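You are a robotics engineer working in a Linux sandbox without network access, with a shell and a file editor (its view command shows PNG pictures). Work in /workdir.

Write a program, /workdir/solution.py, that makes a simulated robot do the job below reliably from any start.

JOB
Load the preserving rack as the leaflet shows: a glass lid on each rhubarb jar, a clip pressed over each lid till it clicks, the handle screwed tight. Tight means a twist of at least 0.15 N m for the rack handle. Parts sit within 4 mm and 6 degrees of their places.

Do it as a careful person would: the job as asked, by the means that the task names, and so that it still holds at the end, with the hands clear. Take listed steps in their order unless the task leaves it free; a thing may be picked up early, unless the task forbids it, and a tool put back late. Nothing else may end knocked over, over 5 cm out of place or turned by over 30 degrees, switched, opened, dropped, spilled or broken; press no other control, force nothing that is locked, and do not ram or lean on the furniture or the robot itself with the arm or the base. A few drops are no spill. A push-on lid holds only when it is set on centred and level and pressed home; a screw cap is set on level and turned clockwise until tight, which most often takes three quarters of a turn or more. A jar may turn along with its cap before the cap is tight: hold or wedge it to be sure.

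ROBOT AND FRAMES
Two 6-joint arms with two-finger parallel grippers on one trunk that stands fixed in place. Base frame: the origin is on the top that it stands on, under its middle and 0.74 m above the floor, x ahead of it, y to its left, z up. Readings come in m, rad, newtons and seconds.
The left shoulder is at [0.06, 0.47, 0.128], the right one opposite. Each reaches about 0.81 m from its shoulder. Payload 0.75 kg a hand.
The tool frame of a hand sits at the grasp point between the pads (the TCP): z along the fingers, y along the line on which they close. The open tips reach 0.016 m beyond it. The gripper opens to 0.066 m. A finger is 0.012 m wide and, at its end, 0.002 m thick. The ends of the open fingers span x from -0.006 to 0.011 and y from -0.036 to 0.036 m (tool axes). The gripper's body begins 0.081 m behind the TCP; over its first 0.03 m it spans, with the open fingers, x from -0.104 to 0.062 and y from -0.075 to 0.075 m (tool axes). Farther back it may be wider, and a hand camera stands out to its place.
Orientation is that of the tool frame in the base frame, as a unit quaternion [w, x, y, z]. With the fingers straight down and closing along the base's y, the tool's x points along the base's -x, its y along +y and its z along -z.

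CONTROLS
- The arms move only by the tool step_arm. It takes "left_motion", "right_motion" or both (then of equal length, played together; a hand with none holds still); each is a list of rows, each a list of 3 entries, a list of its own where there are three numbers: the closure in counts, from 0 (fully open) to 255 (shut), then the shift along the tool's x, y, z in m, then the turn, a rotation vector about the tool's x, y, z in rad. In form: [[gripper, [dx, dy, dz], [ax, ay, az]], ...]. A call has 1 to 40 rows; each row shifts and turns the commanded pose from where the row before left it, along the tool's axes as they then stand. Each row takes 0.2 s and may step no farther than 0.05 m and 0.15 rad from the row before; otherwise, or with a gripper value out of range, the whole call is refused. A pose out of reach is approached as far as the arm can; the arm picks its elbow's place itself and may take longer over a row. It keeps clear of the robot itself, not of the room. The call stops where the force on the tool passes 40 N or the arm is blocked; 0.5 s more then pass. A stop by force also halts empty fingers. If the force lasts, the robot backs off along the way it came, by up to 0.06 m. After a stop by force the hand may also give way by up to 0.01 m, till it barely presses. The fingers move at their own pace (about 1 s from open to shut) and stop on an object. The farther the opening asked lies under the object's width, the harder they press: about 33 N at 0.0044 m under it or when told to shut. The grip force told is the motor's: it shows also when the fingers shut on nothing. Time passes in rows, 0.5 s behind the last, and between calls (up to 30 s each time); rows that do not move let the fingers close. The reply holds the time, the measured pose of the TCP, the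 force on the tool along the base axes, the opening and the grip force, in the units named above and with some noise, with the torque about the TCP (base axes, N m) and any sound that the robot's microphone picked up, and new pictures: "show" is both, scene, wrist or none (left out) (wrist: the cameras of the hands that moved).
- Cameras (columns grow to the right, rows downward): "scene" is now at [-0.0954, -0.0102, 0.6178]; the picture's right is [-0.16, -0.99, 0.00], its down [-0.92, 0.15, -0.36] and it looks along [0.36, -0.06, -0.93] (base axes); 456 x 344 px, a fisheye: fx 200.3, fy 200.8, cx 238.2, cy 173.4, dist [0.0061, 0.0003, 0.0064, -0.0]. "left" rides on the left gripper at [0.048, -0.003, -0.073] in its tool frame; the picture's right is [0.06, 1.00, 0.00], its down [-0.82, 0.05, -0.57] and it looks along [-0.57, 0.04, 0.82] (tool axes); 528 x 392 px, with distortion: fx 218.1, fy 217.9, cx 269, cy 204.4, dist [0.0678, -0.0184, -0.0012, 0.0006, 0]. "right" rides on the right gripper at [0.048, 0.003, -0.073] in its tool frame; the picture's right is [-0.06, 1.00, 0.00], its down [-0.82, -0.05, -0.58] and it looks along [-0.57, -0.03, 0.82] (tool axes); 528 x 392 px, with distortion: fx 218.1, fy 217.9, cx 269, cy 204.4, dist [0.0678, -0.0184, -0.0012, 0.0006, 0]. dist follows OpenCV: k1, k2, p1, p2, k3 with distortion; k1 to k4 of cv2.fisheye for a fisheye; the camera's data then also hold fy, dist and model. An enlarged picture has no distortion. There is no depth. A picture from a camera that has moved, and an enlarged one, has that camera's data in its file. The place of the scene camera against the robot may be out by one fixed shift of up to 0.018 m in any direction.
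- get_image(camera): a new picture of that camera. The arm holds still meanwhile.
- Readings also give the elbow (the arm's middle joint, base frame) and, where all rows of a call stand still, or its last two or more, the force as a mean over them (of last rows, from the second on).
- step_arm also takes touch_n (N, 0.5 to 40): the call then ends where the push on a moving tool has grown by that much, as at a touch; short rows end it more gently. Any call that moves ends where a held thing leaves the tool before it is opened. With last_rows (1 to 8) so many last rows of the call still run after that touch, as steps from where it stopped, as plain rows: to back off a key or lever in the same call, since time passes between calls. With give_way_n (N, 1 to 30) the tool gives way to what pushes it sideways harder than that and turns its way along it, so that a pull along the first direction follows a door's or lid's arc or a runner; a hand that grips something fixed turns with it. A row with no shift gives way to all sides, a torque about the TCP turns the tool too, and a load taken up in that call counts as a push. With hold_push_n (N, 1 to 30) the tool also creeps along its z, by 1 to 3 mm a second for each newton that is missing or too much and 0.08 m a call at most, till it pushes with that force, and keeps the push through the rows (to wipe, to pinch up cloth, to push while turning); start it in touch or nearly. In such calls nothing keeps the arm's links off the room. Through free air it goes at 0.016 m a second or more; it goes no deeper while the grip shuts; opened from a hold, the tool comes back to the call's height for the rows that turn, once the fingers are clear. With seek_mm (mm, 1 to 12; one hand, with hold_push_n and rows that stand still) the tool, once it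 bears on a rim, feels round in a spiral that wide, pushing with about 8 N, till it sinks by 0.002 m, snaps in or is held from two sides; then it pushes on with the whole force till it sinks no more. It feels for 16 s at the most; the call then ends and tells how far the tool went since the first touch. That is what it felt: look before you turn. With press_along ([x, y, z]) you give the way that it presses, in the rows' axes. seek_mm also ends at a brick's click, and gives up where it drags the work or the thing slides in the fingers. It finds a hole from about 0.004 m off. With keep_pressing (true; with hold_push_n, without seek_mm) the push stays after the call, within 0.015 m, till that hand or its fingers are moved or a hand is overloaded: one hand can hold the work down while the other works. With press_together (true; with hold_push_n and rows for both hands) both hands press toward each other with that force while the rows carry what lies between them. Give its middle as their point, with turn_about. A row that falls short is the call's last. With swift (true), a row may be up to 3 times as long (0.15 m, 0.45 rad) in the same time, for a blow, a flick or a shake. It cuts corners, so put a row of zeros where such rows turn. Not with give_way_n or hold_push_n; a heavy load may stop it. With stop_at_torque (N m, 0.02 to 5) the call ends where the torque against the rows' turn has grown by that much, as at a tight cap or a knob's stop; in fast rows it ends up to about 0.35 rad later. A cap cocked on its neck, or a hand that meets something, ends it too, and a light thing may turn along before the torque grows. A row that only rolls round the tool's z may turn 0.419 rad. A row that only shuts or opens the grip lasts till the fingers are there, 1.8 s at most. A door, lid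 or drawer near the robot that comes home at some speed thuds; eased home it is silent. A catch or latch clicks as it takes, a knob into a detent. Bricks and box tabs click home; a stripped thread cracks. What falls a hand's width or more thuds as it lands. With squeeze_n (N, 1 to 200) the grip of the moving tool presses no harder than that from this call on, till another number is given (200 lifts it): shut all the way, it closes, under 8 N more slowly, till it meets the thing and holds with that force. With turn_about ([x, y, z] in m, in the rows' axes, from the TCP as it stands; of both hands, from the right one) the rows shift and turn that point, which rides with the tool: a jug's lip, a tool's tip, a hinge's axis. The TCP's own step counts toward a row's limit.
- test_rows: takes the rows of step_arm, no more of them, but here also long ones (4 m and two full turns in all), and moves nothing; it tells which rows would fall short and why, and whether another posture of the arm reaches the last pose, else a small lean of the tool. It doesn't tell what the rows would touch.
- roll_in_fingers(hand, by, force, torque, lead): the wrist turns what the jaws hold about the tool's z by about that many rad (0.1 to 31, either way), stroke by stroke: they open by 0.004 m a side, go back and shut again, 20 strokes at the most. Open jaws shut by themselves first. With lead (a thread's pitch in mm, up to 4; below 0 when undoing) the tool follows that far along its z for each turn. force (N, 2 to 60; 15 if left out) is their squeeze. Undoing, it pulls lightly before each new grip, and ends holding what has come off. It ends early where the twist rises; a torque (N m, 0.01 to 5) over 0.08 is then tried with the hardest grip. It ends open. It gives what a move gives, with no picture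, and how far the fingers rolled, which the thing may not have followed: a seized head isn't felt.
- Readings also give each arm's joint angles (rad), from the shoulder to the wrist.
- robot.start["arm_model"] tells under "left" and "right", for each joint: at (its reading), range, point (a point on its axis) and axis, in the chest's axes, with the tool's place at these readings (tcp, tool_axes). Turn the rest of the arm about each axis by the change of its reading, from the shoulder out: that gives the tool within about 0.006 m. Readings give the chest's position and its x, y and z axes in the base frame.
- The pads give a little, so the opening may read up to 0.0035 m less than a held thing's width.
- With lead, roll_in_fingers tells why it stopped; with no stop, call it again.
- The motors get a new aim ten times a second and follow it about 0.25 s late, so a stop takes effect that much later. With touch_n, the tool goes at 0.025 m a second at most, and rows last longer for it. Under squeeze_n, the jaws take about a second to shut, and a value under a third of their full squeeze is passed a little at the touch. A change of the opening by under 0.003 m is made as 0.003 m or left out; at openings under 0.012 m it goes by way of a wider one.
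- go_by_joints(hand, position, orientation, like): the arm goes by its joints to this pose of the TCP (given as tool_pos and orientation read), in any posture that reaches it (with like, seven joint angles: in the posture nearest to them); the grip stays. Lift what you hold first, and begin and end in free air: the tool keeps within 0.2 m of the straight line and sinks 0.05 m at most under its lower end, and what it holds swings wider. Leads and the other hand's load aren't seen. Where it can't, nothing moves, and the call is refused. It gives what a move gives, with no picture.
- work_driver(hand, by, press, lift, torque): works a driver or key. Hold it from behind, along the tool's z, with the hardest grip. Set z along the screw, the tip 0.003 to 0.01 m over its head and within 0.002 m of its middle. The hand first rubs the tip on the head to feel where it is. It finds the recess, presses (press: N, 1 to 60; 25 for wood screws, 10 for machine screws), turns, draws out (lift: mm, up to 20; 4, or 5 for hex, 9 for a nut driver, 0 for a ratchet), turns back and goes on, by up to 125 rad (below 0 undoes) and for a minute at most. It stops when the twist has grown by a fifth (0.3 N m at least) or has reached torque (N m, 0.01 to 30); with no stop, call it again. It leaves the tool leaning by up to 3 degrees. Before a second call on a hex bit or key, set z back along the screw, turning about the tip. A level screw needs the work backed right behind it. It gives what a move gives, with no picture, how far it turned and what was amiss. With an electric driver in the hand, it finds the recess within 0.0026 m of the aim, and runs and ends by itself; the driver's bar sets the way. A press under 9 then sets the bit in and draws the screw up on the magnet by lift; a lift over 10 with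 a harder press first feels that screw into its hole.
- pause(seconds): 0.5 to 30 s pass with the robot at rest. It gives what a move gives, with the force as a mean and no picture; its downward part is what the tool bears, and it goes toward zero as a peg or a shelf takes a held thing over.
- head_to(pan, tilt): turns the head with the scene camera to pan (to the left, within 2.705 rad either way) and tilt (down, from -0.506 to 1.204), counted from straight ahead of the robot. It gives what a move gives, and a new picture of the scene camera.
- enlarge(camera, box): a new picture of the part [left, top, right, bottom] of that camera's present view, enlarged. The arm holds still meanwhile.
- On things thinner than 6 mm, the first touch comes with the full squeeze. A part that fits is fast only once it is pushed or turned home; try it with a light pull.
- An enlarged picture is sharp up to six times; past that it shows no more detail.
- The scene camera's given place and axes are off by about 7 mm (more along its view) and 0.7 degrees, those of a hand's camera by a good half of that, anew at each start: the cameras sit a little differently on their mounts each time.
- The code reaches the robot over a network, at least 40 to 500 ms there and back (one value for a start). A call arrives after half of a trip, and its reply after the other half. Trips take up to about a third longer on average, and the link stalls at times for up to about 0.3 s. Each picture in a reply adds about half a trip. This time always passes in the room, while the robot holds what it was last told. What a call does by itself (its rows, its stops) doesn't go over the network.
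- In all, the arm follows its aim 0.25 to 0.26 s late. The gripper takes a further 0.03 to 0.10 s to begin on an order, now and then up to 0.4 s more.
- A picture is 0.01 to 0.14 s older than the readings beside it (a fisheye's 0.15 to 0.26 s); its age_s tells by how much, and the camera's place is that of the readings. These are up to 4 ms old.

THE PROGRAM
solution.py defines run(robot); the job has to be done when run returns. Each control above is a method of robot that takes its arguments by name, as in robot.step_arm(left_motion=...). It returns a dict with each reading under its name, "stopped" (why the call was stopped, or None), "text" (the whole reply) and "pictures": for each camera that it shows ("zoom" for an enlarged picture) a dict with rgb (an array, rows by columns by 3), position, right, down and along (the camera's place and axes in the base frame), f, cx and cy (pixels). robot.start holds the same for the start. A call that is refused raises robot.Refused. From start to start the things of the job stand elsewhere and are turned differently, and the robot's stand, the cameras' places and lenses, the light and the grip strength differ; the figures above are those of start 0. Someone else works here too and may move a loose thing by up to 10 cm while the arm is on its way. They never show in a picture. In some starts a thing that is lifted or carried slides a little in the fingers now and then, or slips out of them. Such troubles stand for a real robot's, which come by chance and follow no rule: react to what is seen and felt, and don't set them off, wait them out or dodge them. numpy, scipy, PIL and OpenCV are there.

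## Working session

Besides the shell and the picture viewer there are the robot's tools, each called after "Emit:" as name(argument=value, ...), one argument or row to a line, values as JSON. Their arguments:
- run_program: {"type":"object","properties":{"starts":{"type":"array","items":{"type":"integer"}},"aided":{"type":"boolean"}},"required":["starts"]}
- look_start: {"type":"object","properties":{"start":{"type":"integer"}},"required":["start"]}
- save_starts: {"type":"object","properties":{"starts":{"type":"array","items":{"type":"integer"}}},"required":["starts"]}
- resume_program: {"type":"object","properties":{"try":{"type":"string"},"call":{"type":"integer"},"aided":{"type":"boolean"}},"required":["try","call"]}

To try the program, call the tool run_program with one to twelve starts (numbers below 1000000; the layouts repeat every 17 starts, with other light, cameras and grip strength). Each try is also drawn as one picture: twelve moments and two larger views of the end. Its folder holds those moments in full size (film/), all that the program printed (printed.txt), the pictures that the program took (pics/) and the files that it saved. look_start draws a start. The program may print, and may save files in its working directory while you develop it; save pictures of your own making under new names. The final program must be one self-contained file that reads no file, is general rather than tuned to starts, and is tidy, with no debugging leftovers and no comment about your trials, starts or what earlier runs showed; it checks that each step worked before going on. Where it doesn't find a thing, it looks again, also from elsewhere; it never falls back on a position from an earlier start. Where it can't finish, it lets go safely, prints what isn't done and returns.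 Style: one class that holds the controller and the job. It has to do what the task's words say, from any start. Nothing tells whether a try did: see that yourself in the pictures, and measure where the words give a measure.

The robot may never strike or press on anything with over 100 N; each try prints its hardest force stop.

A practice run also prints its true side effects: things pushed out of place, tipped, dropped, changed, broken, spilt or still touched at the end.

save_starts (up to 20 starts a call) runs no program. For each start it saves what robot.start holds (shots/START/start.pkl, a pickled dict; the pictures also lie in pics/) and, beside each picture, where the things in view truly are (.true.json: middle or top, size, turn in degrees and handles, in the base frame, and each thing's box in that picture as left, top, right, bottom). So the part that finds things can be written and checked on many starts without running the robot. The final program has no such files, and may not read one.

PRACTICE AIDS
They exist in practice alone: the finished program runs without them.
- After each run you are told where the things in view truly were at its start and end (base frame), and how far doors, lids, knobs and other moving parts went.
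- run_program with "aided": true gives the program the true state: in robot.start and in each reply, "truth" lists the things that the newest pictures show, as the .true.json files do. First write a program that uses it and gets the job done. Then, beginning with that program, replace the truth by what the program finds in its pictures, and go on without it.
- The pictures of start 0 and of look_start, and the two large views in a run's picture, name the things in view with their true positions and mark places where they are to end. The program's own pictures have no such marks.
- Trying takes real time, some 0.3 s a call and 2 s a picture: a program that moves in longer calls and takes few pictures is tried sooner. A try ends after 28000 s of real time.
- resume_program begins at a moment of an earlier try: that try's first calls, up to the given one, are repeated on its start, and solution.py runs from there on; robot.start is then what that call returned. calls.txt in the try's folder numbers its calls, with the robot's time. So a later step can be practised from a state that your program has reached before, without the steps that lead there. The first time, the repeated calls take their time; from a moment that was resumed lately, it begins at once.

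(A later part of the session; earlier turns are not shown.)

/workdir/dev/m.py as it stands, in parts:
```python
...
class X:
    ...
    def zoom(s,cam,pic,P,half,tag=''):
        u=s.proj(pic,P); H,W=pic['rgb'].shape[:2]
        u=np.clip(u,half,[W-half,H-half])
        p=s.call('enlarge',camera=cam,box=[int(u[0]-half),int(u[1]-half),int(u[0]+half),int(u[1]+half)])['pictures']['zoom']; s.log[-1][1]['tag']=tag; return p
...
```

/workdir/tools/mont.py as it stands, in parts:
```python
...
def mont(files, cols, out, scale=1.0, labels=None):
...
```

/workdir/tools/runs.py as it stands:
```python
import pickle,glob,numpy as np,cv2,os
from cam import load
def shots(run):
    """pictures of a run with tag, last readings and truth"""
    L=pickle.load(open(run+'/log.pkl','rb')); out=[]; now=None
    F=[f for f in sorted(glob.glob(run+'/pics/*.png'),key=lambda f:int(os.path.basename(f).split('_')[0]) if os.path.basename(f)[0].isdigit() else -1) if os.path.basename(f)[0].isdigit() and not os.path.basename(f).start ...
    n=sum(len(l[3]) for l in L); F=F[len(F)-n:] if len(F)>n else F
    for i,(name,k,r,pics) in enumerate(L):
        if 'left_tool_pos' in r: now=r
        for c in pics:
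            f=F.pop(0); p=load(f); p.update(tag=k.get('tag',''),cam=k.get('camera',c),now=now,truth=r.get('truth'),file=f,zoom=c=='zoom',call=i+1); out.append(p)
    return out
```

```bash
cd /workdir && cat dev/v.py && cat /tmp/f3.py && cat /tmp/f2.py && cat dev/e6.py
```

```text
import numpy as np, cv2
from scipy.spatial.transform import Rotation
def turn(v): return Rotation.from_rotvec(v).as_matrix()
def turn_of(R): return Rotation.from_matrix(R).as_rotvec()
def Rz(a): c,s=np.cos(a),np.sin(a); return np.array([[c,-s,0],[s,c,0],[0,0,1.]])
UP=np.array([0,0,1.])
ANY,RED,DARK=0,1,2
def unit(v): return v/(np.linalg.norm(v,axis=-1,keepdims=True)+1e-12)
def edges(points,tangents,cue,weight=1.0):
    n=len(points); return np.column_stack([points,np.broadcast_to(tangents,(n,3)),np.broadcast_to(cue,n),np.broadcast_to(weight,n)])
def segment(a,b,cue,n=8,weight=1.0):
    a,b=np.array(a,float),np.array(b,float); return edges(a+(np.arange(n)[:,None]+.5)/n*(b-a),unit(b-a),cue,weight)
def ring(r,z,cue,n=40,weight=1.0,way=1):
    a=np.arange(n)*2*np.pi/n; c,s=np.cos(a),np.sin(a)
    return edges(np.c_[r*c,r*s,np.full(n,z)],way*np.c_[-s,c,0*a],cue,weight)
def only(e,keep): e[:,7]*=keep; return e
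def facing(e,eye): return ((eye[:2]-e[:,:2])*e[:,:2]).sum(1)>0
def seen_at(e,eye,z):
    """distance from the axis at which the sight lines through the points pass height z"""
    return np.linalg.norm(eye[:2]+(e[:,:2]-eye[:2])*((z-eye[2])/(e[:,2:3]-eye[2]+1e-9)),axis=1)
def flanks(r,z0,z1,eye,cue,n=8,weight=1.0):
    d=np.hypot(*eye[:2]); a=np.arctan2(eye[1],eye[0]); b=np.arccos(min(1,r/d)); out=[]
    for s,(za,zb) in((1,(z0,z1)),(-1,(z1,z0))):
        x,y=r*np.cos(a+s*b),r*np.sin(a+s*b); out.append(segment([x,y,za],[x,y,zb],cue,n,weight*(d>r)))
    return np.vstack(out)
def block(centre,half,rounding,eye,cue,n=6):
    out=[]; half=np.array(half)-rounding; rel=eye-centre
    for k in range(3):
        i,j=(k+1)%3,(k+2)%3
        for si in(-1,1):
            for sj in(-1,1):
                mid=np.zeros(3); mid[i],mid[j]=si*half[i],sj*half[j]; t=np.eye(3)[k]
                side=unit(np.cross(t,rel-mid))
                if side@mid<0: side,t=-side,-t
                rim=(si*rel[i]>half[i])!=(sj*rel[j]>half[j]); c=centre+mid+side*rounding
                out.append(segment(c-t*half[k],c+t*half[k],cue,n,float(rim)))
    return np.vstack(out)
def behind_box(e,eye,centre,half):
    d=eye-e[:,:3]; d[np.abs(d)<1e-9]=1e-9; a=(centre-half-e[:,:3])/d; b=(centre+half-e[:,:3])/d
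    return np.minimum(a,b).max(1)<np.minimum(np.maximum(a,b).min(1),1)-1e-6*0 
def behind(P,eye,foot,axis,radius,height):
    """which points a cylinder hides"""
    a,b=P-foot,eye-foot; ha,hb=a@axis,b@axis; dh=np.where(np.abs(hb-ha)<1e-9,1e-9,hb-ha)
    t0,t1=np.sort(np.clip([-ha/dh,(height-ha)/dh],0,1),axis=0)
    a=a-ha[:,None]*axis; d=b-hb*axis-a; t=np.clip(-(a*d).sum(1)/((d*d).sum(1)+1e-12),t0,t1)
    return (t1>t0)&(np.linalg.norm(a+t[:,None]*d,axis=1)<radius)
D=dict(j_ri=.0225,j_rc=.025,j_zc=.06,j_zb=.004,j_rb=.028,j_ro=.028,j_zf=.071,
       l_ro=.028,l_ri=.022,l_z=.009,l_t=.002,l_rp=.02,l_rt=.028,
       c_bx=.009,c_by=.007,c_z=.028,c_lx=.030,c_ly=.009,c_fx=.032,c_kx=.029,c_kz=.005,
       r_ro=.032,r_ri=.0305,r_zp=.003,r_zi=.003,r_h=.083,r_rb=.009,r_zb=.012,r_rs=.004,r_zs=.024,
       h_rk=.016,h_k0=.113,h_k1=.136,h_rt=.012,h_rr=.0045,h_zk=.107,h_ro=.016,h_zo=.04)
def jar_outline(eye,D=D):
    mouth=ring(D['j_ri'],.075,RED); mouth[seen_at(mouth,eye,D['j_zc'])>D['j_rc'],6:]=ANY,.5
    fruit=ring(D['j_rc'],D['j_zc'],RED); floor=ring(D['j_rc'],D['j_zb'],RED); foot=ring(D['j_rb'],0.001,ANY,weight=.5)
    return np.vstack([ring(D['j_ro'],.075,ANY),mouth,only(fruit,~facing(fruit,eye)*.5),only(floor,facing(floor,eye)*.5),only(foot,facing(foot,eye)),
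        flanks(D['j_rc'],.008,D['j_zc']-.004,eye,RED,weight=.5),flanks(D['j_rb'],.004,.056,eye,ANY,weight=.5)])
def lid_outline(eye,D=D):
    out=ring(D['l_ro'],D['l_z'],RED); out[facing(out,eye),2]-=D['l_t']
    top=ring(D['l_rt'],.018,ANY,weight=.5)
    return np.vstack([out,ring(D['l_ri'],D['l_z'],RED,way=-1),only(top,~facing(top,eye)),ring(D['l_rp'],0,ANY,weight=.3)])
def clip_outline(eye,D=D):
    z=D['c_z']; x,y=D['c_lx'],D['c_ly']; c=np.array([0,0,(z+.04)/2]); half=np.array([D['c_bx'],D['c_by'],(.04-z)/2]); near=y*np.sign(eye[1])
    metal=[segment([-x,s*y,z],[x,s*y,z],ANY,16) for s in(-1,1)]+[segment([s*x,-y,z],[s*x,y,z],ANY,6) for s in(-1,1)]
    metal+=[segment([s*x,near,z-.002],[s*x,near,D['c_kz']+.002],ANY,6,.5) for s in(-1,1)]
    metal=np.vstack(metal)
    return np.vstack([block(c,half,.0015,eye,RED),only(metal,~behind_box(metal,eye,c,half+[.001,.001,0]))])
CUPS=np.array([[.045,.045,0],[-.045,.045,0],[-.045,-.045,0],[.045,-.045,0]])
def rack_outline(eye,D=D):
    out=[]; h=D['r_h']
    for k,c in enumerate(CUPS):
        e=eye-c; floor=ring(D['r_ri'],D['r_zi'],ANY,24); foot=ring(D['r_ro'],D['r_zp'],ANY,24)
        cup=np.vstack([ring(D['r_ro'],.027,ANY,32),ring(D['r_ri'],.027,ANY,32,.5),only(floor,(seen_at(floor,e,.027)<D['r_ri']-.001)*.7),only(foot,facing(foot,e)*.7)]); cup[:,:3]+=c
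        R=Rz(k*np.pi/2); side=segment(R@[h,-.06,0],R@[h,.06,0],ANY,16); side[:,2]=0 if (R.T@eye)[0]>h else D['r_zp']
        out+=[cup,side]
    out=np.vstack(out+[ring(D['r_rb'],D['r_zb'],ANY,12)])
    for c in CUPS: only(out,(np.linalg.norm(out[:,:2]-c[:2],axis=1)<D['r_ro']+1e-4)|~behind(out[:,:3],eye,c,UP,.033,.027))
    return out
def handle_outline(eye,D=D):
    top=ring(D['h_rt'],.141,ANY,20); sh=ring(D['h_rk'],D['h_k1'],ANY,20); low=ring(D['h_rk'],D['h_k0'],ANY,20); hold=ring(D['h_ro'],D['h_zo'],ANY,24)
    rod=flanks(D['h_rr'],.046,D['h_zk'],eye,ANY,14); only(rod,~behind(rod[:,:3],eye,UP*.11,UP,.016,.03))
    return np.vstack([only(top,(eye[2]>.15)|(facing(top,eye)&(eye[2]<.141))),only(sh,~facing(sh,eye)&(seen_at(sh,eye,.141)>D['h_rt'])&(eye[2]>.15)),only(low,facing(low,eye)&(eye[2]>.15)),flanks(D['h_rk'],D['h_k0'],D['h_k1'],eye,ANY,8),rod,hold,flanks(D['h_ro'],.002,.038,eye,ANY,8)])
OUT={'rhubarb jar':jar_outline,'glass lid':lid_outline,'spring clip':clip_outline,'preserving rack':rack_outline,'rack handle':handle_outline}
def make_view(pic):
    v=dict(pic); v['eye']=np.array(pic['position'],float); v['axes']=np.array([pic['right'],pic['down'],pic['along']],float); v['log']=np.log(pic['rgb'].astype(np.float32)+12); v['slopes']={}
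    return v
def project(v,P):
    c=(P-v['eye'])@v['axes'].T; x,y,z=c[...,0],c[...,1],c[...,2]; k=v.get('dist')
    if v.get('model')=='fisheye':
        r=np.hypot(x,y)+1e-12; t=np.arctan2(r,z); s=t*np.polyval([*k[::-1],1],t*t)/r; x,y=x*s,y*s
    else:
        z=np.maximum(z,.2*np.hypot(x,y)); x,y=x/z,y/z
        if k is not None:
            r2=np.minimum(x*x+y*y,3); s=1+k[0]*r2+k[1]*r2*r2; x,y=x*s+2*k[2]*x*y+k[3]*(r2+2*x*x),y*s+k[2]*(r2+2*y*y)+2*k[3]*x*y
    return np.stack([x*v['f']+v['cx'],y*v.get('fy',v['f'])+v['cy']],-1)
def slopes(v,blur):
    if blur not in v['slopes']:
        im=cv2.GaussianBlur(v['log'],(0,0),blur); v['slopes'][blur]=[cv2.Sobel(im,cv2.CV_32F,*d,ksize=3)*(np.hypot(blur,1)/8) for d in((1,0),(0,1))]
    return v['slopes'][blur]
def response(v,u,n,cue,blur):
    """u: MxNx2 ; returns strength (raw) and score"""
    u=u.astype(np.float32); gx,gy=[cv2.remap(g,u,None,cv2.INTER_LINEAR) for g in slopes(v,blur)]
    across=gx*n[...,:1]+gy*n[...,1:]; along=gy*n[...,:1]-gx*n[...,1:]
    def parts(g):
        red=g[...,0]-g[...,1]; light=g.mean(-1)
        return np.where(cue==ANY,np.sqrt(light**2+red**2),np.where(cue==RED,1.5*red,-light))
    a,b=parts(across),np.abs(parts(along))
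    return a,(a-b*(cue==ANY))/(np.hypot(a,b)+np.where(cue==DARK,.06,.02))
def to_picture(v,P,T):
    u=project(v,P); t=unit(project(v,P+T*1e-4)-u); return u,np.stack([t[...,1],-t[...,0]],-1)
def in_sight(v,u):
    H,W=v['rgb'].shape[:2]; ok=(u[...,0]>2)&(u[...,0]<W-3)&(u[...,1]>2)&(u[...,1]<H-3)
    if 'mask' in v: ok&=~v['mask'][np.clip(u[...,1],0,H-1).astype(int),np.clip(u[...,0],0,W-1).astype(int)]
    return ok
def match(v,u,n,cue,reach):
    L=int(2.5*reach+2); o=np.arange(-L,L+1.); a,s=response(v,u+o[:,None,None]*n,n,cue,1.0); i=np.arange(len(u))
    peak=(a[1:-1]>a[:-2])&(a[1:-1]>=a[2:]); w=peak*np.maximum(s[1:-1],0)**2*np.exp(-.5*(o[1:-1,None]/reach)**2); k=w.argmax(0)
    p,q,r=a[k,i],a[k+1,i],a[k+2,i]
    return o[k+1]+np.clip(.5*(p-r)/(p-2*q+r-1e-9),-.5,.5),w[k,i]
def track(views,model,x0,sig,sched=(8,4,2,1.5,1),x=None):
    """model(x,view)-> edges in the world"""
    x0=np.array(x0,float); x=x0.copy() if x is None else np.array(x,float); sig=np.array(sig,float); I=np.eye(len(x))
    for s in sched:
        for it in range(2):
            H=I.copy(); g=-(x-x0)/sig; q=[]
            for v in views:
                e=model(x,v); u,n=to_picture(v,e[:,:3],e[:,3:6]); ok=in_sight(v,u)*e[:,7]; r=s*(v['f']/218)**.7
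                J=np.stack([((project(v,model(x+I[j]*sig[j]*1e-3,v)[:,:3])-u)*n).sum(1)*1e3 for j in range(len(x))],1); J[np.abs(J).max(1)>2e4]=0
                d,w=match(v,u,n,e[:,6],r); q.append(np.c_[w*ok,ok]); w=w*ok/r**2
                H+=J.T@(J*w[:,None]); g+=J.T@(w*d)
            x=x+np.linalg.solve(H,g)*sig
    q=np.vstack(q).sum(0); return x,q[0]/(q[1]+1e-9),np.sqrt(np.diag(np.linalg.inv(H)))*sig
def place(outline,p,R,v,**k):
    e=outline(R.T@(v['eye']-p),**k); e[:,:3]=e[:,:3]@R.T+p; e[:,3:6]=e[:,3:6]@R.T; return e
def draw(v,e,scale=2,im=None,gamma=.7):
    if im is None: im=cv2.resize(((v['rgb'][:,:,::-1]/255.)**gamma*255).astype(np.uint8),None,fx=scale,fy=scale,interpolation=cv2.INTER_CUBIC)
    u=project(v,e[:,:3]); ok=in_sight(v,u)&(e[:,7]>0)
    for q,c in zip(u[ok],e[ok,6]): cv2.circle(im,tuple(int(z) for z in (q+.5)*scale),1,[(0,255,255),(255,0,0),(0,255,0)][int(c)],-1)
    return im
import sys; sys.path[:0]=['tools','dev']
from runs import *; from v import *; from arm import q2R
import pickle
np.set_printoptions(precision=1,suppress=True,linewidth=200,formatter={'float':lambda x:f'{x:5.1f}'})
def finger_mask(v,h):
    p,R=np.array(v['now'][h+'_tool_pos']),q2R(v['now'][h+'_orientation']); w=v['now'][h+'_opening']/2; m=np.zeros(v['rgb'].shape[:2],np.uint8)
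    for s in(-1,1):
        P=np.array([[.011,w-.004,.02],[-.01,w-.004,.02],[-.02,w-.004,-.06],[.02,w+.0,-.065],[.03,w+.05,-.055],[.025,w+.03,-.02]])*[1,s,1]
        Q=np.vstack([np.linspace(a,b,6) for a,b in zip(P,np.roll(P,-1,0))]); cv2.fillPoly(m,[cv2.convexHull(project(v,Q@R.T+p).astype(np.int32))],1)
    return m>0
KIND={'rack':'preserving rack','cup':'preserving rack','lid':'glass lid','clip':'spring clip','jar':'rhubarb jar','handle':'rack handle'}
def world(T,v,x,D,kinds):
    """things seen by a camera whose true pose is turned by x[3:6] about the TCP and shifted by x[:3]; returned in read frame"""
    c=v['tcp']; C=turn(x[3:6]); out=[]
    for t in T:
        if t['name'] not in kinds: continue
        p=np.array([*t['centre'][:2],t['foot_top_z'][0]]); R=Rz(np.radians(t['yaw']))
        if np.linalg.norm(p-c)>.22: continue
        e=place(OUT[t['name']],c+C.T@(p-x[:3]-c),C.T@R,v,D=D)
        if t['name']=='rhubarb jar':
            for o in T:
                if o['name']==t['name'] and o is not t: only(e,~behind(e[:,:3],v['eye'],c+C.T@(np.array([*o['centre'][:2],.009])-x[:3]-c),C.T@UP,.029,.076))
        out.append(e)
    return np.vstack(out)
def coarse(v,e,half=.016):
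    g=np.arange(-half,half+1e-6,.002); O=np.array([[a,b,c] for a in g for b in g for c in(-.008,0,.008)]); e=e[e[:,7]>0]
    u,n=to_picture(v,e[:,:3]+O[:,None],e[:,3:6]); s=(response(v,u,n,e[:,6],2.)[1]*in_sight(v,u)*e[:,7]).sum(1); return O[s.argmax()]
def prep(run):
    S=shots(run); T=pickle.load(open(run+'/log.pkl','rb'))[0][2].get('truth') or pickle.load(open('shots/%s/start.pkl'%run.split('start')[1],'rb')).get('truth')
    import json; T=[t for t in json.load(open('shots/%s/pics/000_scene.true.json'%run.split('start')[1]))['things']]
    out=[]
    for p in S:
        k=KIND.get(p['tag'].split(' ')[0])
        if not k: continue
        v=make_view(p); v['tcp']=np.array(v['now'][v['cam']+'_tool_pos']); v['mask']=finger_mask(v,v['cam']); v['kinds']=[k]+{'glass lid':['spring clip'],'spring clip':['glass lid'],'rack handle':['rhubarb jar']}.get(k,[]); v['T']=T; out.append(v)
    return out
if __name__=='__main__':
  res={}
  for s in map(int,sys.argv[1:]):
    ims=[]
    for v in prep(f'runs/011_start{s}'):
        if v['zoom']: x0=x
        else: x0=np.zeros(6); x0[:3]=-coarse(v,world(v['T'],v,x0,D,v['kinds']))
        m=lambda x,v:world(v['T'],v,x,D,v['kinds'])
        x,q,sd=track([v],m,x0 if v['zoom'] else x0*0,[.002]*3+[.01]*3 if v['zoom'] else [.01]*3+[.06]*3,(6,4,3,2,1.5,1),x0); res[v['file']]=x
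        az=np.arctan2(*(v['tcp'][:2]-[.06,.47 if v['cam']=='left' else -.47])[::-1]); B=Rz(az).T
        if not v['zoom']: print(s,v['cam'][0],v['tag'].ljust(11),'dp',B@x[:3]*1e3,'deg',np.degrees(B@x[3:]),'q %.2f'%q,'sd',sd[:3]*1e3,np.degrees(sd[3:]))
        cv2.imwrite(v['file'].replace('/pics/','/f_'),draw(v,m(x,v),2))
  pickle.dump(res,open('/tmp/res_%s.pkl'%sys.argv[1],'wb'))
import sys; sys.path[:0]=['tools','dev']
from runs import *; from v import *; from arm import q2R
np.set_printoptions(precision=1,suppress=True,linewidth=200)
def finger(F,w):
    out=[]
    for s in(-1,1):
        A=np.array([F[0],s*(w/2+F[5]),.016]); B=np.array([F[1],s*(w/2+F[8]),.016+F[6]]); A1=A+[0,s*.002,0]
        A2=A1+np.array([F[2],s*F[3],-1])*.025; B2=B+np.array([F[4],s*F[7],-1])*.03
        for a,b,n in((A2,A1,10),(A+(B-A)*.1,B+(A-B)*.1,8),(B,B2,10)): out.append(segment(*((a,b) if s>0 else (b,a)),DARK,n))
    return np.vstack(out)
V=[]; G=[]
for s in(3,4,10,28,31,0):
  S=shots(f'runs/011_start{s}')
  for h,tags in(('left',('lid','half','jar')),('right',('jar high',))):
    for t in tags:
        v=make_view([q for q in S if q['tag']==t and q['cam']==h][0]); p,R=np.array(v['now'][h+'_tool_pos']),q2R(v['now'][h+'_orientation']); v['eye']=R.T@(v['eye']-p); v['axes']=v['axes']@R; v['k']=len(G); V.append(v)
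    G.append((s,h,v['f'],v['cx'],v['cy']))
F0=np.array([.005,-.005,.22,.35,-.16,0,0,0,0]); n=len(G)
def model(x,v): e=finger(x[:9],v['now'][v['cam']+'_opening']); o=x[9+6*v['k']:][:6]; e[:,:3]=(e[:,:3]-o[:3]-v['eye'])@turn(o[3:])+v['eye']; return e
x,q,sd=track(V,model,np.r_[F0,np.zeros(6*n)],np.r_[.003,.003,.2,.2,.2,1e-3,1e-6,.1,1e-3,([.004]*3+[.007]*3)*n],(12,6,3,1.5,1,.7))
print(x[:9]*1e3,q); O=x[9:].reshape(n,6)
for g,o in zip(G,O): print(g,o*1e3)
print(O.mean(0)*1e3)
def run(robot):
    x=X(robot); d=np.radians
    try:
        T={n:x.things(n) for n in('preserving rack leaflet','preserving rack','rhubarb jar','glass lid','spring clip','rack handle')}
        print({n:len(v) for n,v in T.items()})
        x.park(T['preserving rack leaflet'][0],True)
        h='left'; rack=np.array(T['preserving rack'][0]['centre'])*[1,1,0]; ry=d(T['preserving rack'][0]['yaw'])
        R=grip_axes(ry-np.pi/2)
        x.settle(h,rack+[0,0,0.16],R); x.pic(h,'rack')
        x.settle(h,rack+Rz(ry)@[0.045,0.045,0.095],R); x.pic(h,'cup')
        x.grip(h,255); x.pic(h,'shut'); x.grip(h,128); x.pic(h,'half'); x.grip(h,0)
        x.settle(h,rack+Rz(ry)@[-0.045,-0.045,0.095],R); x.pic(h,'cup')
        x.settle(h,rack+[0,0,0.095],grip_axes(ry-np.pi/2,d(25))); x.pic(h,'rack lean')
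        key=lambda t:np.linalg.norm(np.array(t['centre'])-SHOULDER['left'])
        lids=sorted(T['glass lid'],key=key)
        for t in (lids[0],lids[-1]):
            c=np.array(t['centre'])*[1,1,0]; az=bearing(h,c); R=grip_axes(az,lean_for(h,c+[0,0,0.06],az))
            x.settle(h,c+[0,0,0.12]-Rz(az)[:,0]*0.02,R); x.pic(h,'lid high')
            x.settle(h,c+[0,0,0.06],R); p=x.pic(h,'lid'); x.zoom(h,p,c+[0,0,0.02],80,'lid')
            x.follow(h,[(c+[0,0,0.10],R)])
        clips=sorted(T['spring clip'],key=key)
        for t in (clips[0],clips[-1]):
            c=np.array(t['centre'])*[1,1,0]; az=d(t['yaw'])-np.pi/2; R=grip_axes(az,lean_for(h,c+[0,0,0.06],az,0.585))
            print('clip lean',np.degrees(lean_for(h,c+[0,0,0.06],az,0.585)))
            x.settle(h,c+[0,0,0.13]-Rz(az)[:,0]*0.03,R); x.pic(h,'clip high')
            x.settle(h,c+[0,0,0.085],R); p=x.pic(h,'clip'); x.zoom(h,p,c+[0,0,0.03],80,'clip')
            x.follow(h,[(c+[0,0,0.13]-Rz(az)[:,0]*0.03,R)])
        jars=sorted(T['rhubarb jar'],key=key)
        x.follow(h,[(rack+[0,0,0.2],grip_axes(d(-50),d(10)))])
        c=np.array(jars[0]['centre'])*[1,1,0]; az=bearing(h,c); R=grip_axes(az,lean_for(h,c+[0,0,0.1],az))
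        x.settle(h,c+[0,0,0.17]-Rz(az)[:,0]*0.02,R); x.pic(h,'jar high')
        x.settle(h,c+[0,0,0.115],R); p=x.pic(h,'jar'); x.zoom(h,p,c+[0,0,0.06],100,'jar')
        x.follow(h,[(c+[0,0,0.17]-Rz(az)[:,0]*0.02,R),((0.3,0.4,0.3),grip_axes(0))])
        x.pic('scene','clear')
        h='right'
        for t in jars[2:]:
            c=np.array(t['centre'])*[1,1,0]; az=bearing(h,c); R=grip_axes(az)
            x.settle(h,c+[0,0,0.19],R); x.pic(h,'jar high')
            x.settle(h,c+[0,0,0.115],R); p=x.pic(h,'jar')
            x.follow(h,[(c+[0,0,0.19],R)])
        c=np.array(T['rack handle'][0]['centre'])*[1,1,0]; az=bearing(h,c)
        for lean in(60,75,90):
            R=grip_axes(az,d(lean)); p0,R0=x.aim[h]; p=c+[0,0,0.085]
            try: print(lean,x.call('test_rows',right_motion=[[0,(R0.T@(p-p0)).tolist(),turn_of(R0.T@R).tolist()]])['text'][:300])
            except Exception as e: print(e)
        R=grip_axes(az,d(60)); x.follow(h,[(c+[0,0,0.22]-Rz(az)[:,0]*0.05,R)]); x.pic(h,'handle high')
        x.settle(h,c+[0,0,0.11]-Rz(az)[:,0]*0.05,R); x.pic(h,'handle')
    finally: x.save()
```

```bash
cd /workdir && ls runs/011_start3 runs/011_start3/pics | head -120; cat tools/runs.py tools/mont.py; cat shots/0/pics/000_scene.true.json | head -c 5000
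```

```text
runs/011_start3:
calls.txt
f_022_left.png
f_027_left.png
f_037_left.png
f_040_left.png
f_046_left.png
f_052_left.png
f_053_zoom.png
f_060_left.png
f_066_left.png
f_067_zoom.png
f_074_left.png
f_080_left.png
f_081_zoom.png
f_088_left.png
f_092_left.png
f_093_zoom.png
f_101_left.png
f_107_left.png
f_108_zoom.png
f_115_right.png
f_121_right.png
f_128_right.png
f_133_right.png
f_139_right.png
f_145_right.png
film
film.png
log.pkl
mlog.pkl
pics
printed.txt
solution.py

runs/011_start3/pics:
000_left.json
000_left.png
000_right.json
000_right.png
000_scene.json
000_scene.png
004_left.json
004_left.png
014_left.json
014_left.png
022_left.json
022_left.png
027_left.json
027_left.png
030_left.json
030_left.png
032_left.json
032_left.png
037_left.json
037_left.png
040_left.json
040_left.png
046_left.json
046_left.png
052_left.json
052_left.png
053_zoom.json
053_zoom.png
060_left.json
060_left.png
066_left.json
066_left.png
067_zoom.json
067_zoom.png
074_left.json
074_left.png
080_left.json
080_left.png
081_zoom.json
081_zoom.png
088_left.json
088_left.png
092_left.json
092_left.png
093_zoom.json
093_zoom.png
101_left.json
101_left.png
107_left.json
107_left.png
108_zoom.json
108_zoom.png
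111_scene.json
111_scene.png
115_right.json
115_right.png
121_right.json
121_right.png
128_right.json
128_right.png
133_right.json
133_right.png
139_right.json
139_right.png
145_right.json
145_right.png
import pickle,glob,numpy as np,cv2,os
from cam import load
def shots(run):
    """pictures of a run with tag, last readings and truth"""
    L=pickle.load(open(run+'/log.pkl','rb')); out=[]; now=None
    F=[f for f in sorted(glob.glob(run+'/pics/*.png'),key=lambda f:int(os.path.basename(f).split('_')[0]) if os.path.basename(f)[0].isdigit() else -1) if os.path.basename(f)[0].isdigit() and not os.path.basename(f).startswith('000_')]
    n=sum(len(l[3]) for l in L); F=F[len(F)-n:] if len(F)>n else F
    for i,(name,k,r,pics) in enumerate(L):
        if 'left_tool_pos' in r: now=r
        for c in pics:
            f=F.pop(0); p=load(f); p.update(tag=k.get('tag',''),cam=k.get('camera',c),now=now,truth=r.get('truth'),file=f,zoom=c=='zoom',call=i+1); out.append(p)
    return out
import sys, cv2, numpy as np
def mont(files, cols, out, scale=1.0, labels=None):
    ims=[]
    for i,f in enumerate(files):
        im=cv2.imread(f) if isinstance(f,str) else f
        if scale!=1: im=cv2.resize(im,None,fx=scale,fy=scale,interpolation=cv2.INTER_CUBIC if scale>1 else cv2.INTER_AREA)
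        im=im.copy()
        t=labels[i] if labels else (f[-28:] if isinstance(f,str) else str(i))
        cv2.putText(im,t,(3,12),cv2.FONT_HERSHEY_SIMPLEX,0.4,(0,255,255),1)
        ims.append(im)
    h=max(i.shape[0] for i in ims); w=max(i.shape[1] for i in ims)
    rows=(len(ims)+cols-1)//cols
    M=np.zeros((rows*h,cols*w,3),np.uint8)
    for k,i in enumerate(ims):
        M[k//cols*h:k//cols*h+i.shape[0],k%cols*w:k%cols*w+i.shape[1]]=i
    cv2.imwrite(out,M)
if __name__=='__main__':
    mont(sys.argv[4:],int(sys.argv[2]),sys.argv[1],float(sys.argv[3]))
{"time_s": 0.0, "things": [{"name": "preserving rack", "centre": [0.358, 0.12, 0.014], "size": [0.166, 0.166, 0.027], "yaw": 35.0, "tilt": 0, "foot_top_z": [0.0, 0.027], "box": [158, 101, 211, 150]}, {"name": "rhubarb jar", "centre": [0.184, -0.119, 0.047], "size": [0.056, 0.056, 0.075], "yaw": 54.0, "tilt": 0, "foot_top_z": [0.009, 0.084], "box": [247, 137, 266, 163]}, {"name": "glass lid", "centre": [0.621, 0.126, 0.018], "size": [0.056, 0.056, 0.018], "yaw": 46.0, "tilt": 0, "foot_top_z": [0.009, 0.027], "box": [176, 72, 189, 83]}, {"name": "rhubarb jar", "centre": [0.269, -0.064, 0.047], "size": [0.056, 0.056, 0.075], "yaw": 22.0, "tilt": 0, "foot_top_z": [0.009, 0.084], "box": [227, 118, 243, 142]}, {"name": "glass lid", "centre": [0.677, 0.2, 0.018], "size": [0.056, 0.056, 0.018], "yaw": 46.0, "tilt": 0, "foot_top_z": [0.009, 0.027], "box": [161, 68, 173, 78]}, {"name": "rhubarb jar", "centre": [0.242, -0.222, 0.047], "size": [0.056, 0.056, 0.075], "yaw": 67.0, "tilt": 0, "foot_top_z": [0.009, 0.084], "box": [272, 119, 293, 145]}, {"name": "glass lid", "centre": [0.552, 0.191, 0.018], "size": [0.056, 0.056, 0.018], "yaw": 46.0, "tilt": 0, "foot_top_z": [0.009, 0.027], "box": [161, 84, 175, 97]}, {"name": "rhubarb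 jar", "centre": [0.331, -0.156, 0.047], "size": [0.056, 0.056, 0.075], "yaw": 34.0, "tilt": 0, "foot_top_z": [0.009, 0.084], "box": [249, 101, 268, 126]}, {"name": "glass lid", "centre": [0.608, 0.265, 0.018], "size": [0.056, 0.056, 0.018], "yaw": 46.0, "tilt": 0, "foot_top_z": [0.009, 0.027], "box": [147, 80, 160, 92]}, {"name": "spring clip", "centre": [0.77, 0.254, 0.029], "size": [0.064, 0.018, 0.04], "yaw": 50.0, "tilt": 0, "foot_top_z": [0.009, 0.049], "box": [152, 58, 166, 69]}, {"name": "spring clip", "centre": [0.725, 0.296, 0.029], "size": [0.064, 0.018, 0.04], "yaw": 41.0, "tilt": 0, "foot_top_z": [0.009, 0.049], "box": [143, 65, 156, 77]}, {"name": "spring clip", "centre": [0.68, 0.339, 0.029], "size": [0.064, 0.018, 0.04], "yaw": 48.0, "tilt": 0, "foot_top_z": [0.009, 0.049], "box": [134, 72, 148, 85]}, {"name": "spring clip", "centre": [0.635, 0.382, 0.029], "size": [0.064, 0.018, 0.04], "yaw": 43.0, "tilt": 0, "foot_top_z": [0.009, 0.049], "box": [124, 80, 138, 94]}, {"name": "rack handle", "centre": [0.08, -0.152, 0.08], "size": [0.032, 0.032, 0.141], "yaw": 42.0, "tilt": 0, "foot_top_z": [0.009, 0.15], "box": [270, 161, 285, 181]}, {"name": "preserving rack leaflet", "centre": [0.14, 0.256, 0.133], "size": [0.42, 0.193, 0.265], "yaw": 48.0, "tilt": 0, "foot_top_z": [0.0, 0.265], "box": [64, 117, 215, 247]}, {"name": "jar board", "centre": [0.214, -0.153, 0.025], "size": [0.3, 0.29, 0.049], "yaw": 42.0, "tilt": 0, "foot_top_z": [0.0, 0.049], "box": [204, 105, 316, 206]}]}
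```

View /workdir/start0/pics/000_scene.png

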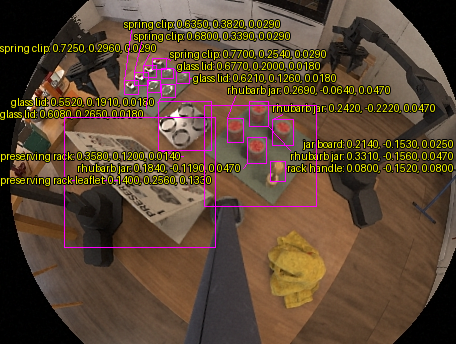

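```bash
cd /workdir && python3 tools/mont.py view/a.png 2 0.75 runs/011_start3/f_027_left.png runs/011_start3/f_053_zoom.png runs/011_start3/f_081_zoom.png runs/011_start3/f_108_zoom.png && python3 tools/mont.py view/b.png 2 1.5 runs/011_start3/pics/{139,145}_right.png runs/011_start3/pics/{040,107}_left.png
```

```text
(no output)
```

View /workdir/view/a.png

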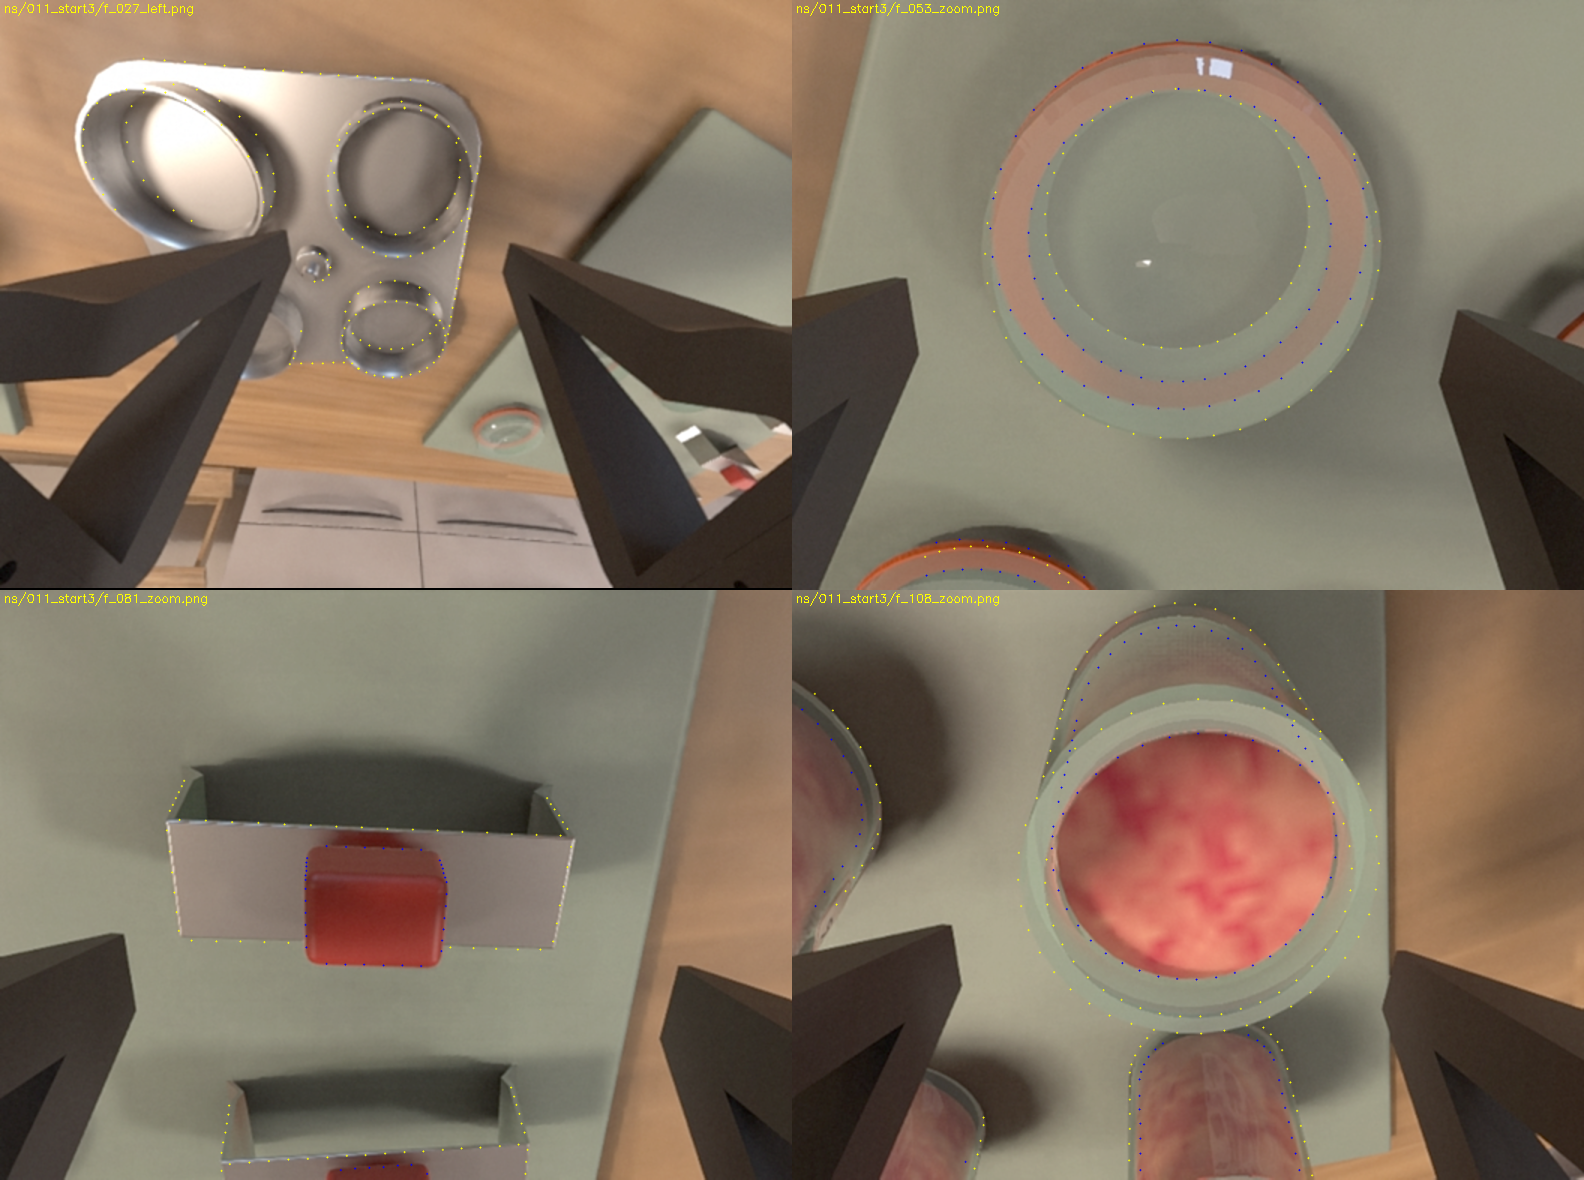

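View /workdir/view/b.png

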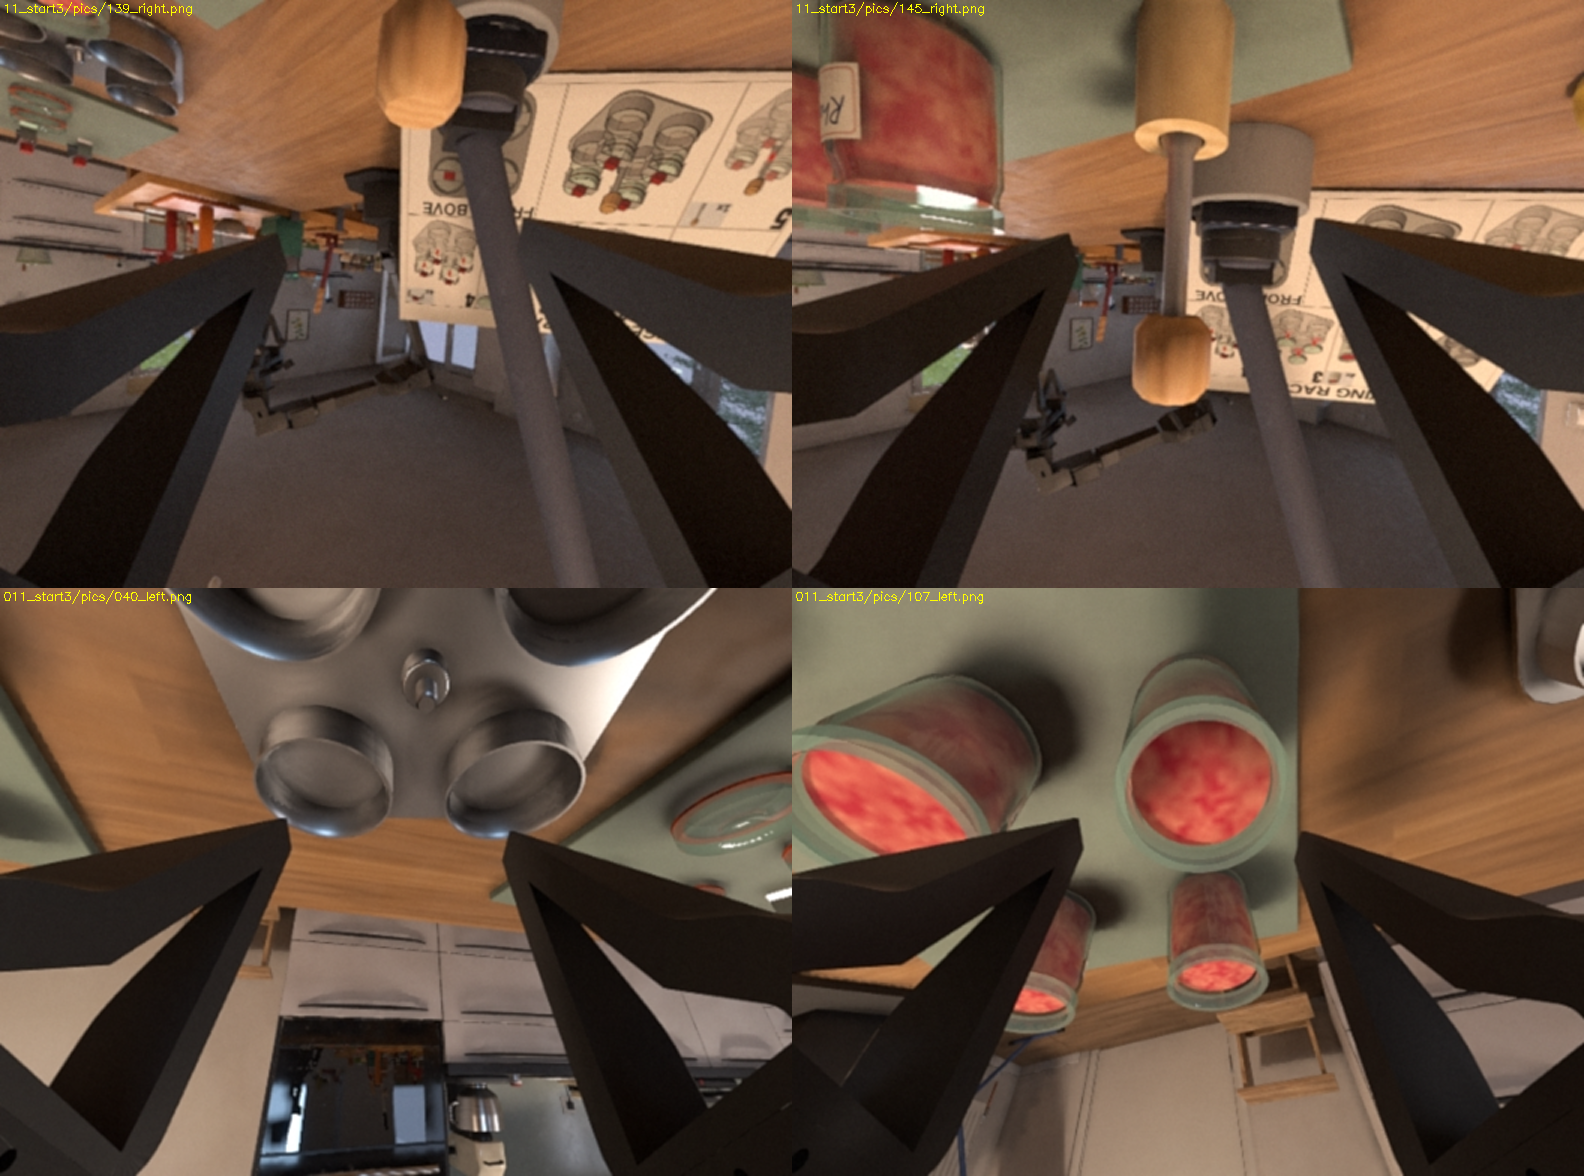

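```bash
cd /workdir && ls runs/006_start28/pics/*.png runs/009_start31/pics/*.png | xargs -n1 basename | tr '\n' ' '; cat /tmp/f4.py; python3 - <<'E'
import sys,glob; sys.path[:0]=['tools']
from mont import mont
F=sorted(glob.glob('runs/006_start28/pics/*zoom.png'))+sorted(glob.glob('runs/009_start31/pics/*zoom.png'))
print(len(F)); mont(F[:20],5,'view/a.png',0.5)
E
```

```text
000_left.png 000_right.png 000_scene.png 005_zoom.png 006_zoom.png 007_zoom.png 008_zoom.png 009_zoom.png 013_right.png 014_zoom.png 015_zoom.png 016_zoom.png 019_right.png 020_zoom.png 021_zoom.png 025_left.png 026_zoom.png 027_zoom.png 028_zoom.png 029_zoom.png 033_left.png 034_zoom.png 035_zoom.png 036_zoom.png 037_zoom.png 000_left.png 000_right.png 000_scene.png 005_left.png 006_zoom.png 008_left.png 009_zoom.png 011_left.png 012_zoom.png 015_left.png 016_zoom.png 018_left.png 019_zoom.png 022_left.png 023_zoom.png 025_left.png 026_zoom.png 028_left.png 029_zoom.png 033_left.png 034_zoom.png 037_left.png 039_left.png 042_left.png 043_scene.png 048_scene.png import sys; sys.path[:0]=['tools','dev','/tmp']
from f3 import *
kind=sys.argv[1]; pre={'lid':'lc','jar':'j','rack':'r','handle':'h'}[kind]
keys=[k for k in D if k[0] in pre and k not in('j_zf','c_fx','c_kx','c_kz','r_rs','r_zs','h_zk')]
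V=[]
for s in(3,4,10,28,31,0):
    for v in prep(f'runs/011_start{s}'):
        t=v['tag'].split(' ')[0]
        if {'cup':'rack','clip':'lid'}.get(t,t)!=kind: continue
        if v['zoom']: x0=V[-1]['x']
        else: x0=np.zeros(6); x0[:3]=-coarse(v,world(v['T'],v,x0,D,v['kinds']))
        v['x0']=x0*0; v['x']=x0; V.append(v)
        v['x']=track([v],lambda x,v:world(v['T'],v,x,D,v['kinds']),x0*0,[.01]*3+[.05]*3,(6,4,3,2),x0)[0]
sig=np.array([.01]*3+[.05]*3); D0=dict(D)
for it,s in enumerate((4,4,3,3,2,2,2,1.5,1.5,1,1,1)):
    Hs=np.eye(len(keys))/.003**2; gs=-np.array([D[k]-D0[k] for k in keys])/.003**2; parts=[]; Q=[]
    for v in V:
        x=v['x']; f=lambda x,D:world(v['T'],v,x,D,v['kinds']); e=f(x,D); u,n=to_picture(v,e[:,:3],e[:,3:6]); ok=in_sight(v,u)*e[:,7]; r=s*(v['f']/218)**.7
        J=[((project(v,f(x+np.eye(6)[j]*1e-5,D)[:,:3])-u)*n).sum(1)*1e5 for j in range(6)]+[((project(v,f(x,{**D,k:D[k]+1e-5})[:,:3])-u)*n).sum(1)*1e5 for k in keys]
        J=np.array(J).T; J[np.abs(J).max(1)>3e4]=0; d,w=match(v,u,n,e[:,6],r); Q.append((w*ok).sum()/ok.sum()); w=w*ok/r**2
        H=J.T@(J*w[:,None]); g=J.T@(w*d); H[:6,:6]+=np.diag(1/sig**2); g[:6]-=x/sig**2; A=np.linalg.inv(H[:6,:6])
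        Hs+=H[6:,6:]-H[6:,:6]@A@H[:6,6:]; gs+=g[6:]-H[6:,:6]@A@g[:6]; parts.append((A,g[:6],H[:6,6:]))
    ds=np.linalg.solve(Hs,gs)
    for k,d in zip(keys,ds): D[k]+=d
    for v,(A,g,B) in zip(V,parts): v['x']=v['x']+A@(g-B@ds)
print(kind,np.mean(Q).round(2),{k:round(float(D[k]),4) for k in keys})
for v in V: cv2.imwrite(v['file'].replace('/pics/','/f_'),draw(v,world(v['T'],v,v['x'],D,v['kinds']),2))
27
```

View /workdir/view/a.png

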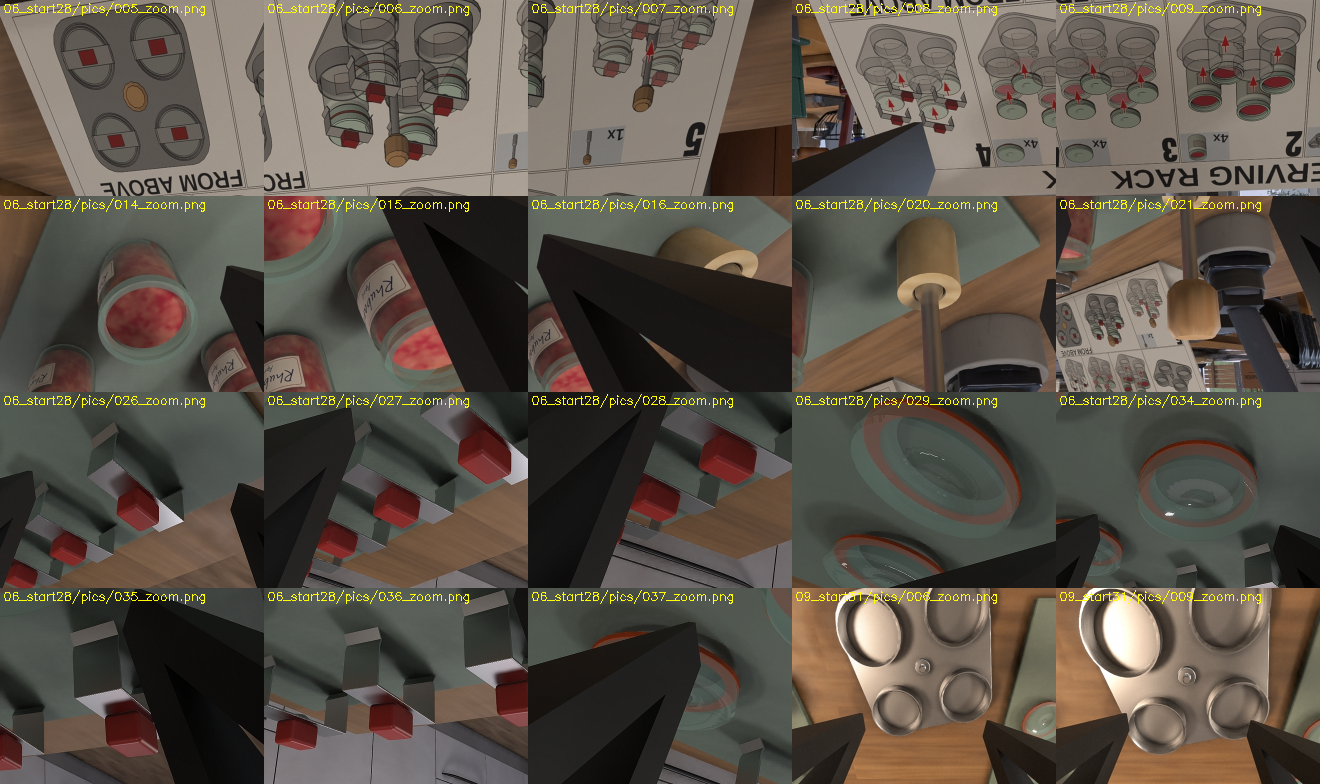

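```bash
cd /workdir && python3 - <<'E'
import sys,glob,cv2,numpy as np; sys.path[:0]=['tools']
from mont import mont
def crop(f,b,s): 
    im=cv2.imread(f)[b[1]:b[3],b[0]:b[2]]; im=((im/255.)**.7*255).astype(np.uint8); return cv2.resize(im,None,fx=s,fy=s,interpolation=cv2.INTER_CUBIC)
mont([crop('runs/006_start28/pics/014_zoom.png',(170,60,420,340),2.4),crop('runs/011_start3/pics/145_right.png',(0,0,160,180),3.8),crop('runs/009_start31/pics/009_zoom.png',(150,100,400,380),2.4)],3,'view/a.png')
E
```

```text
(no output)
```

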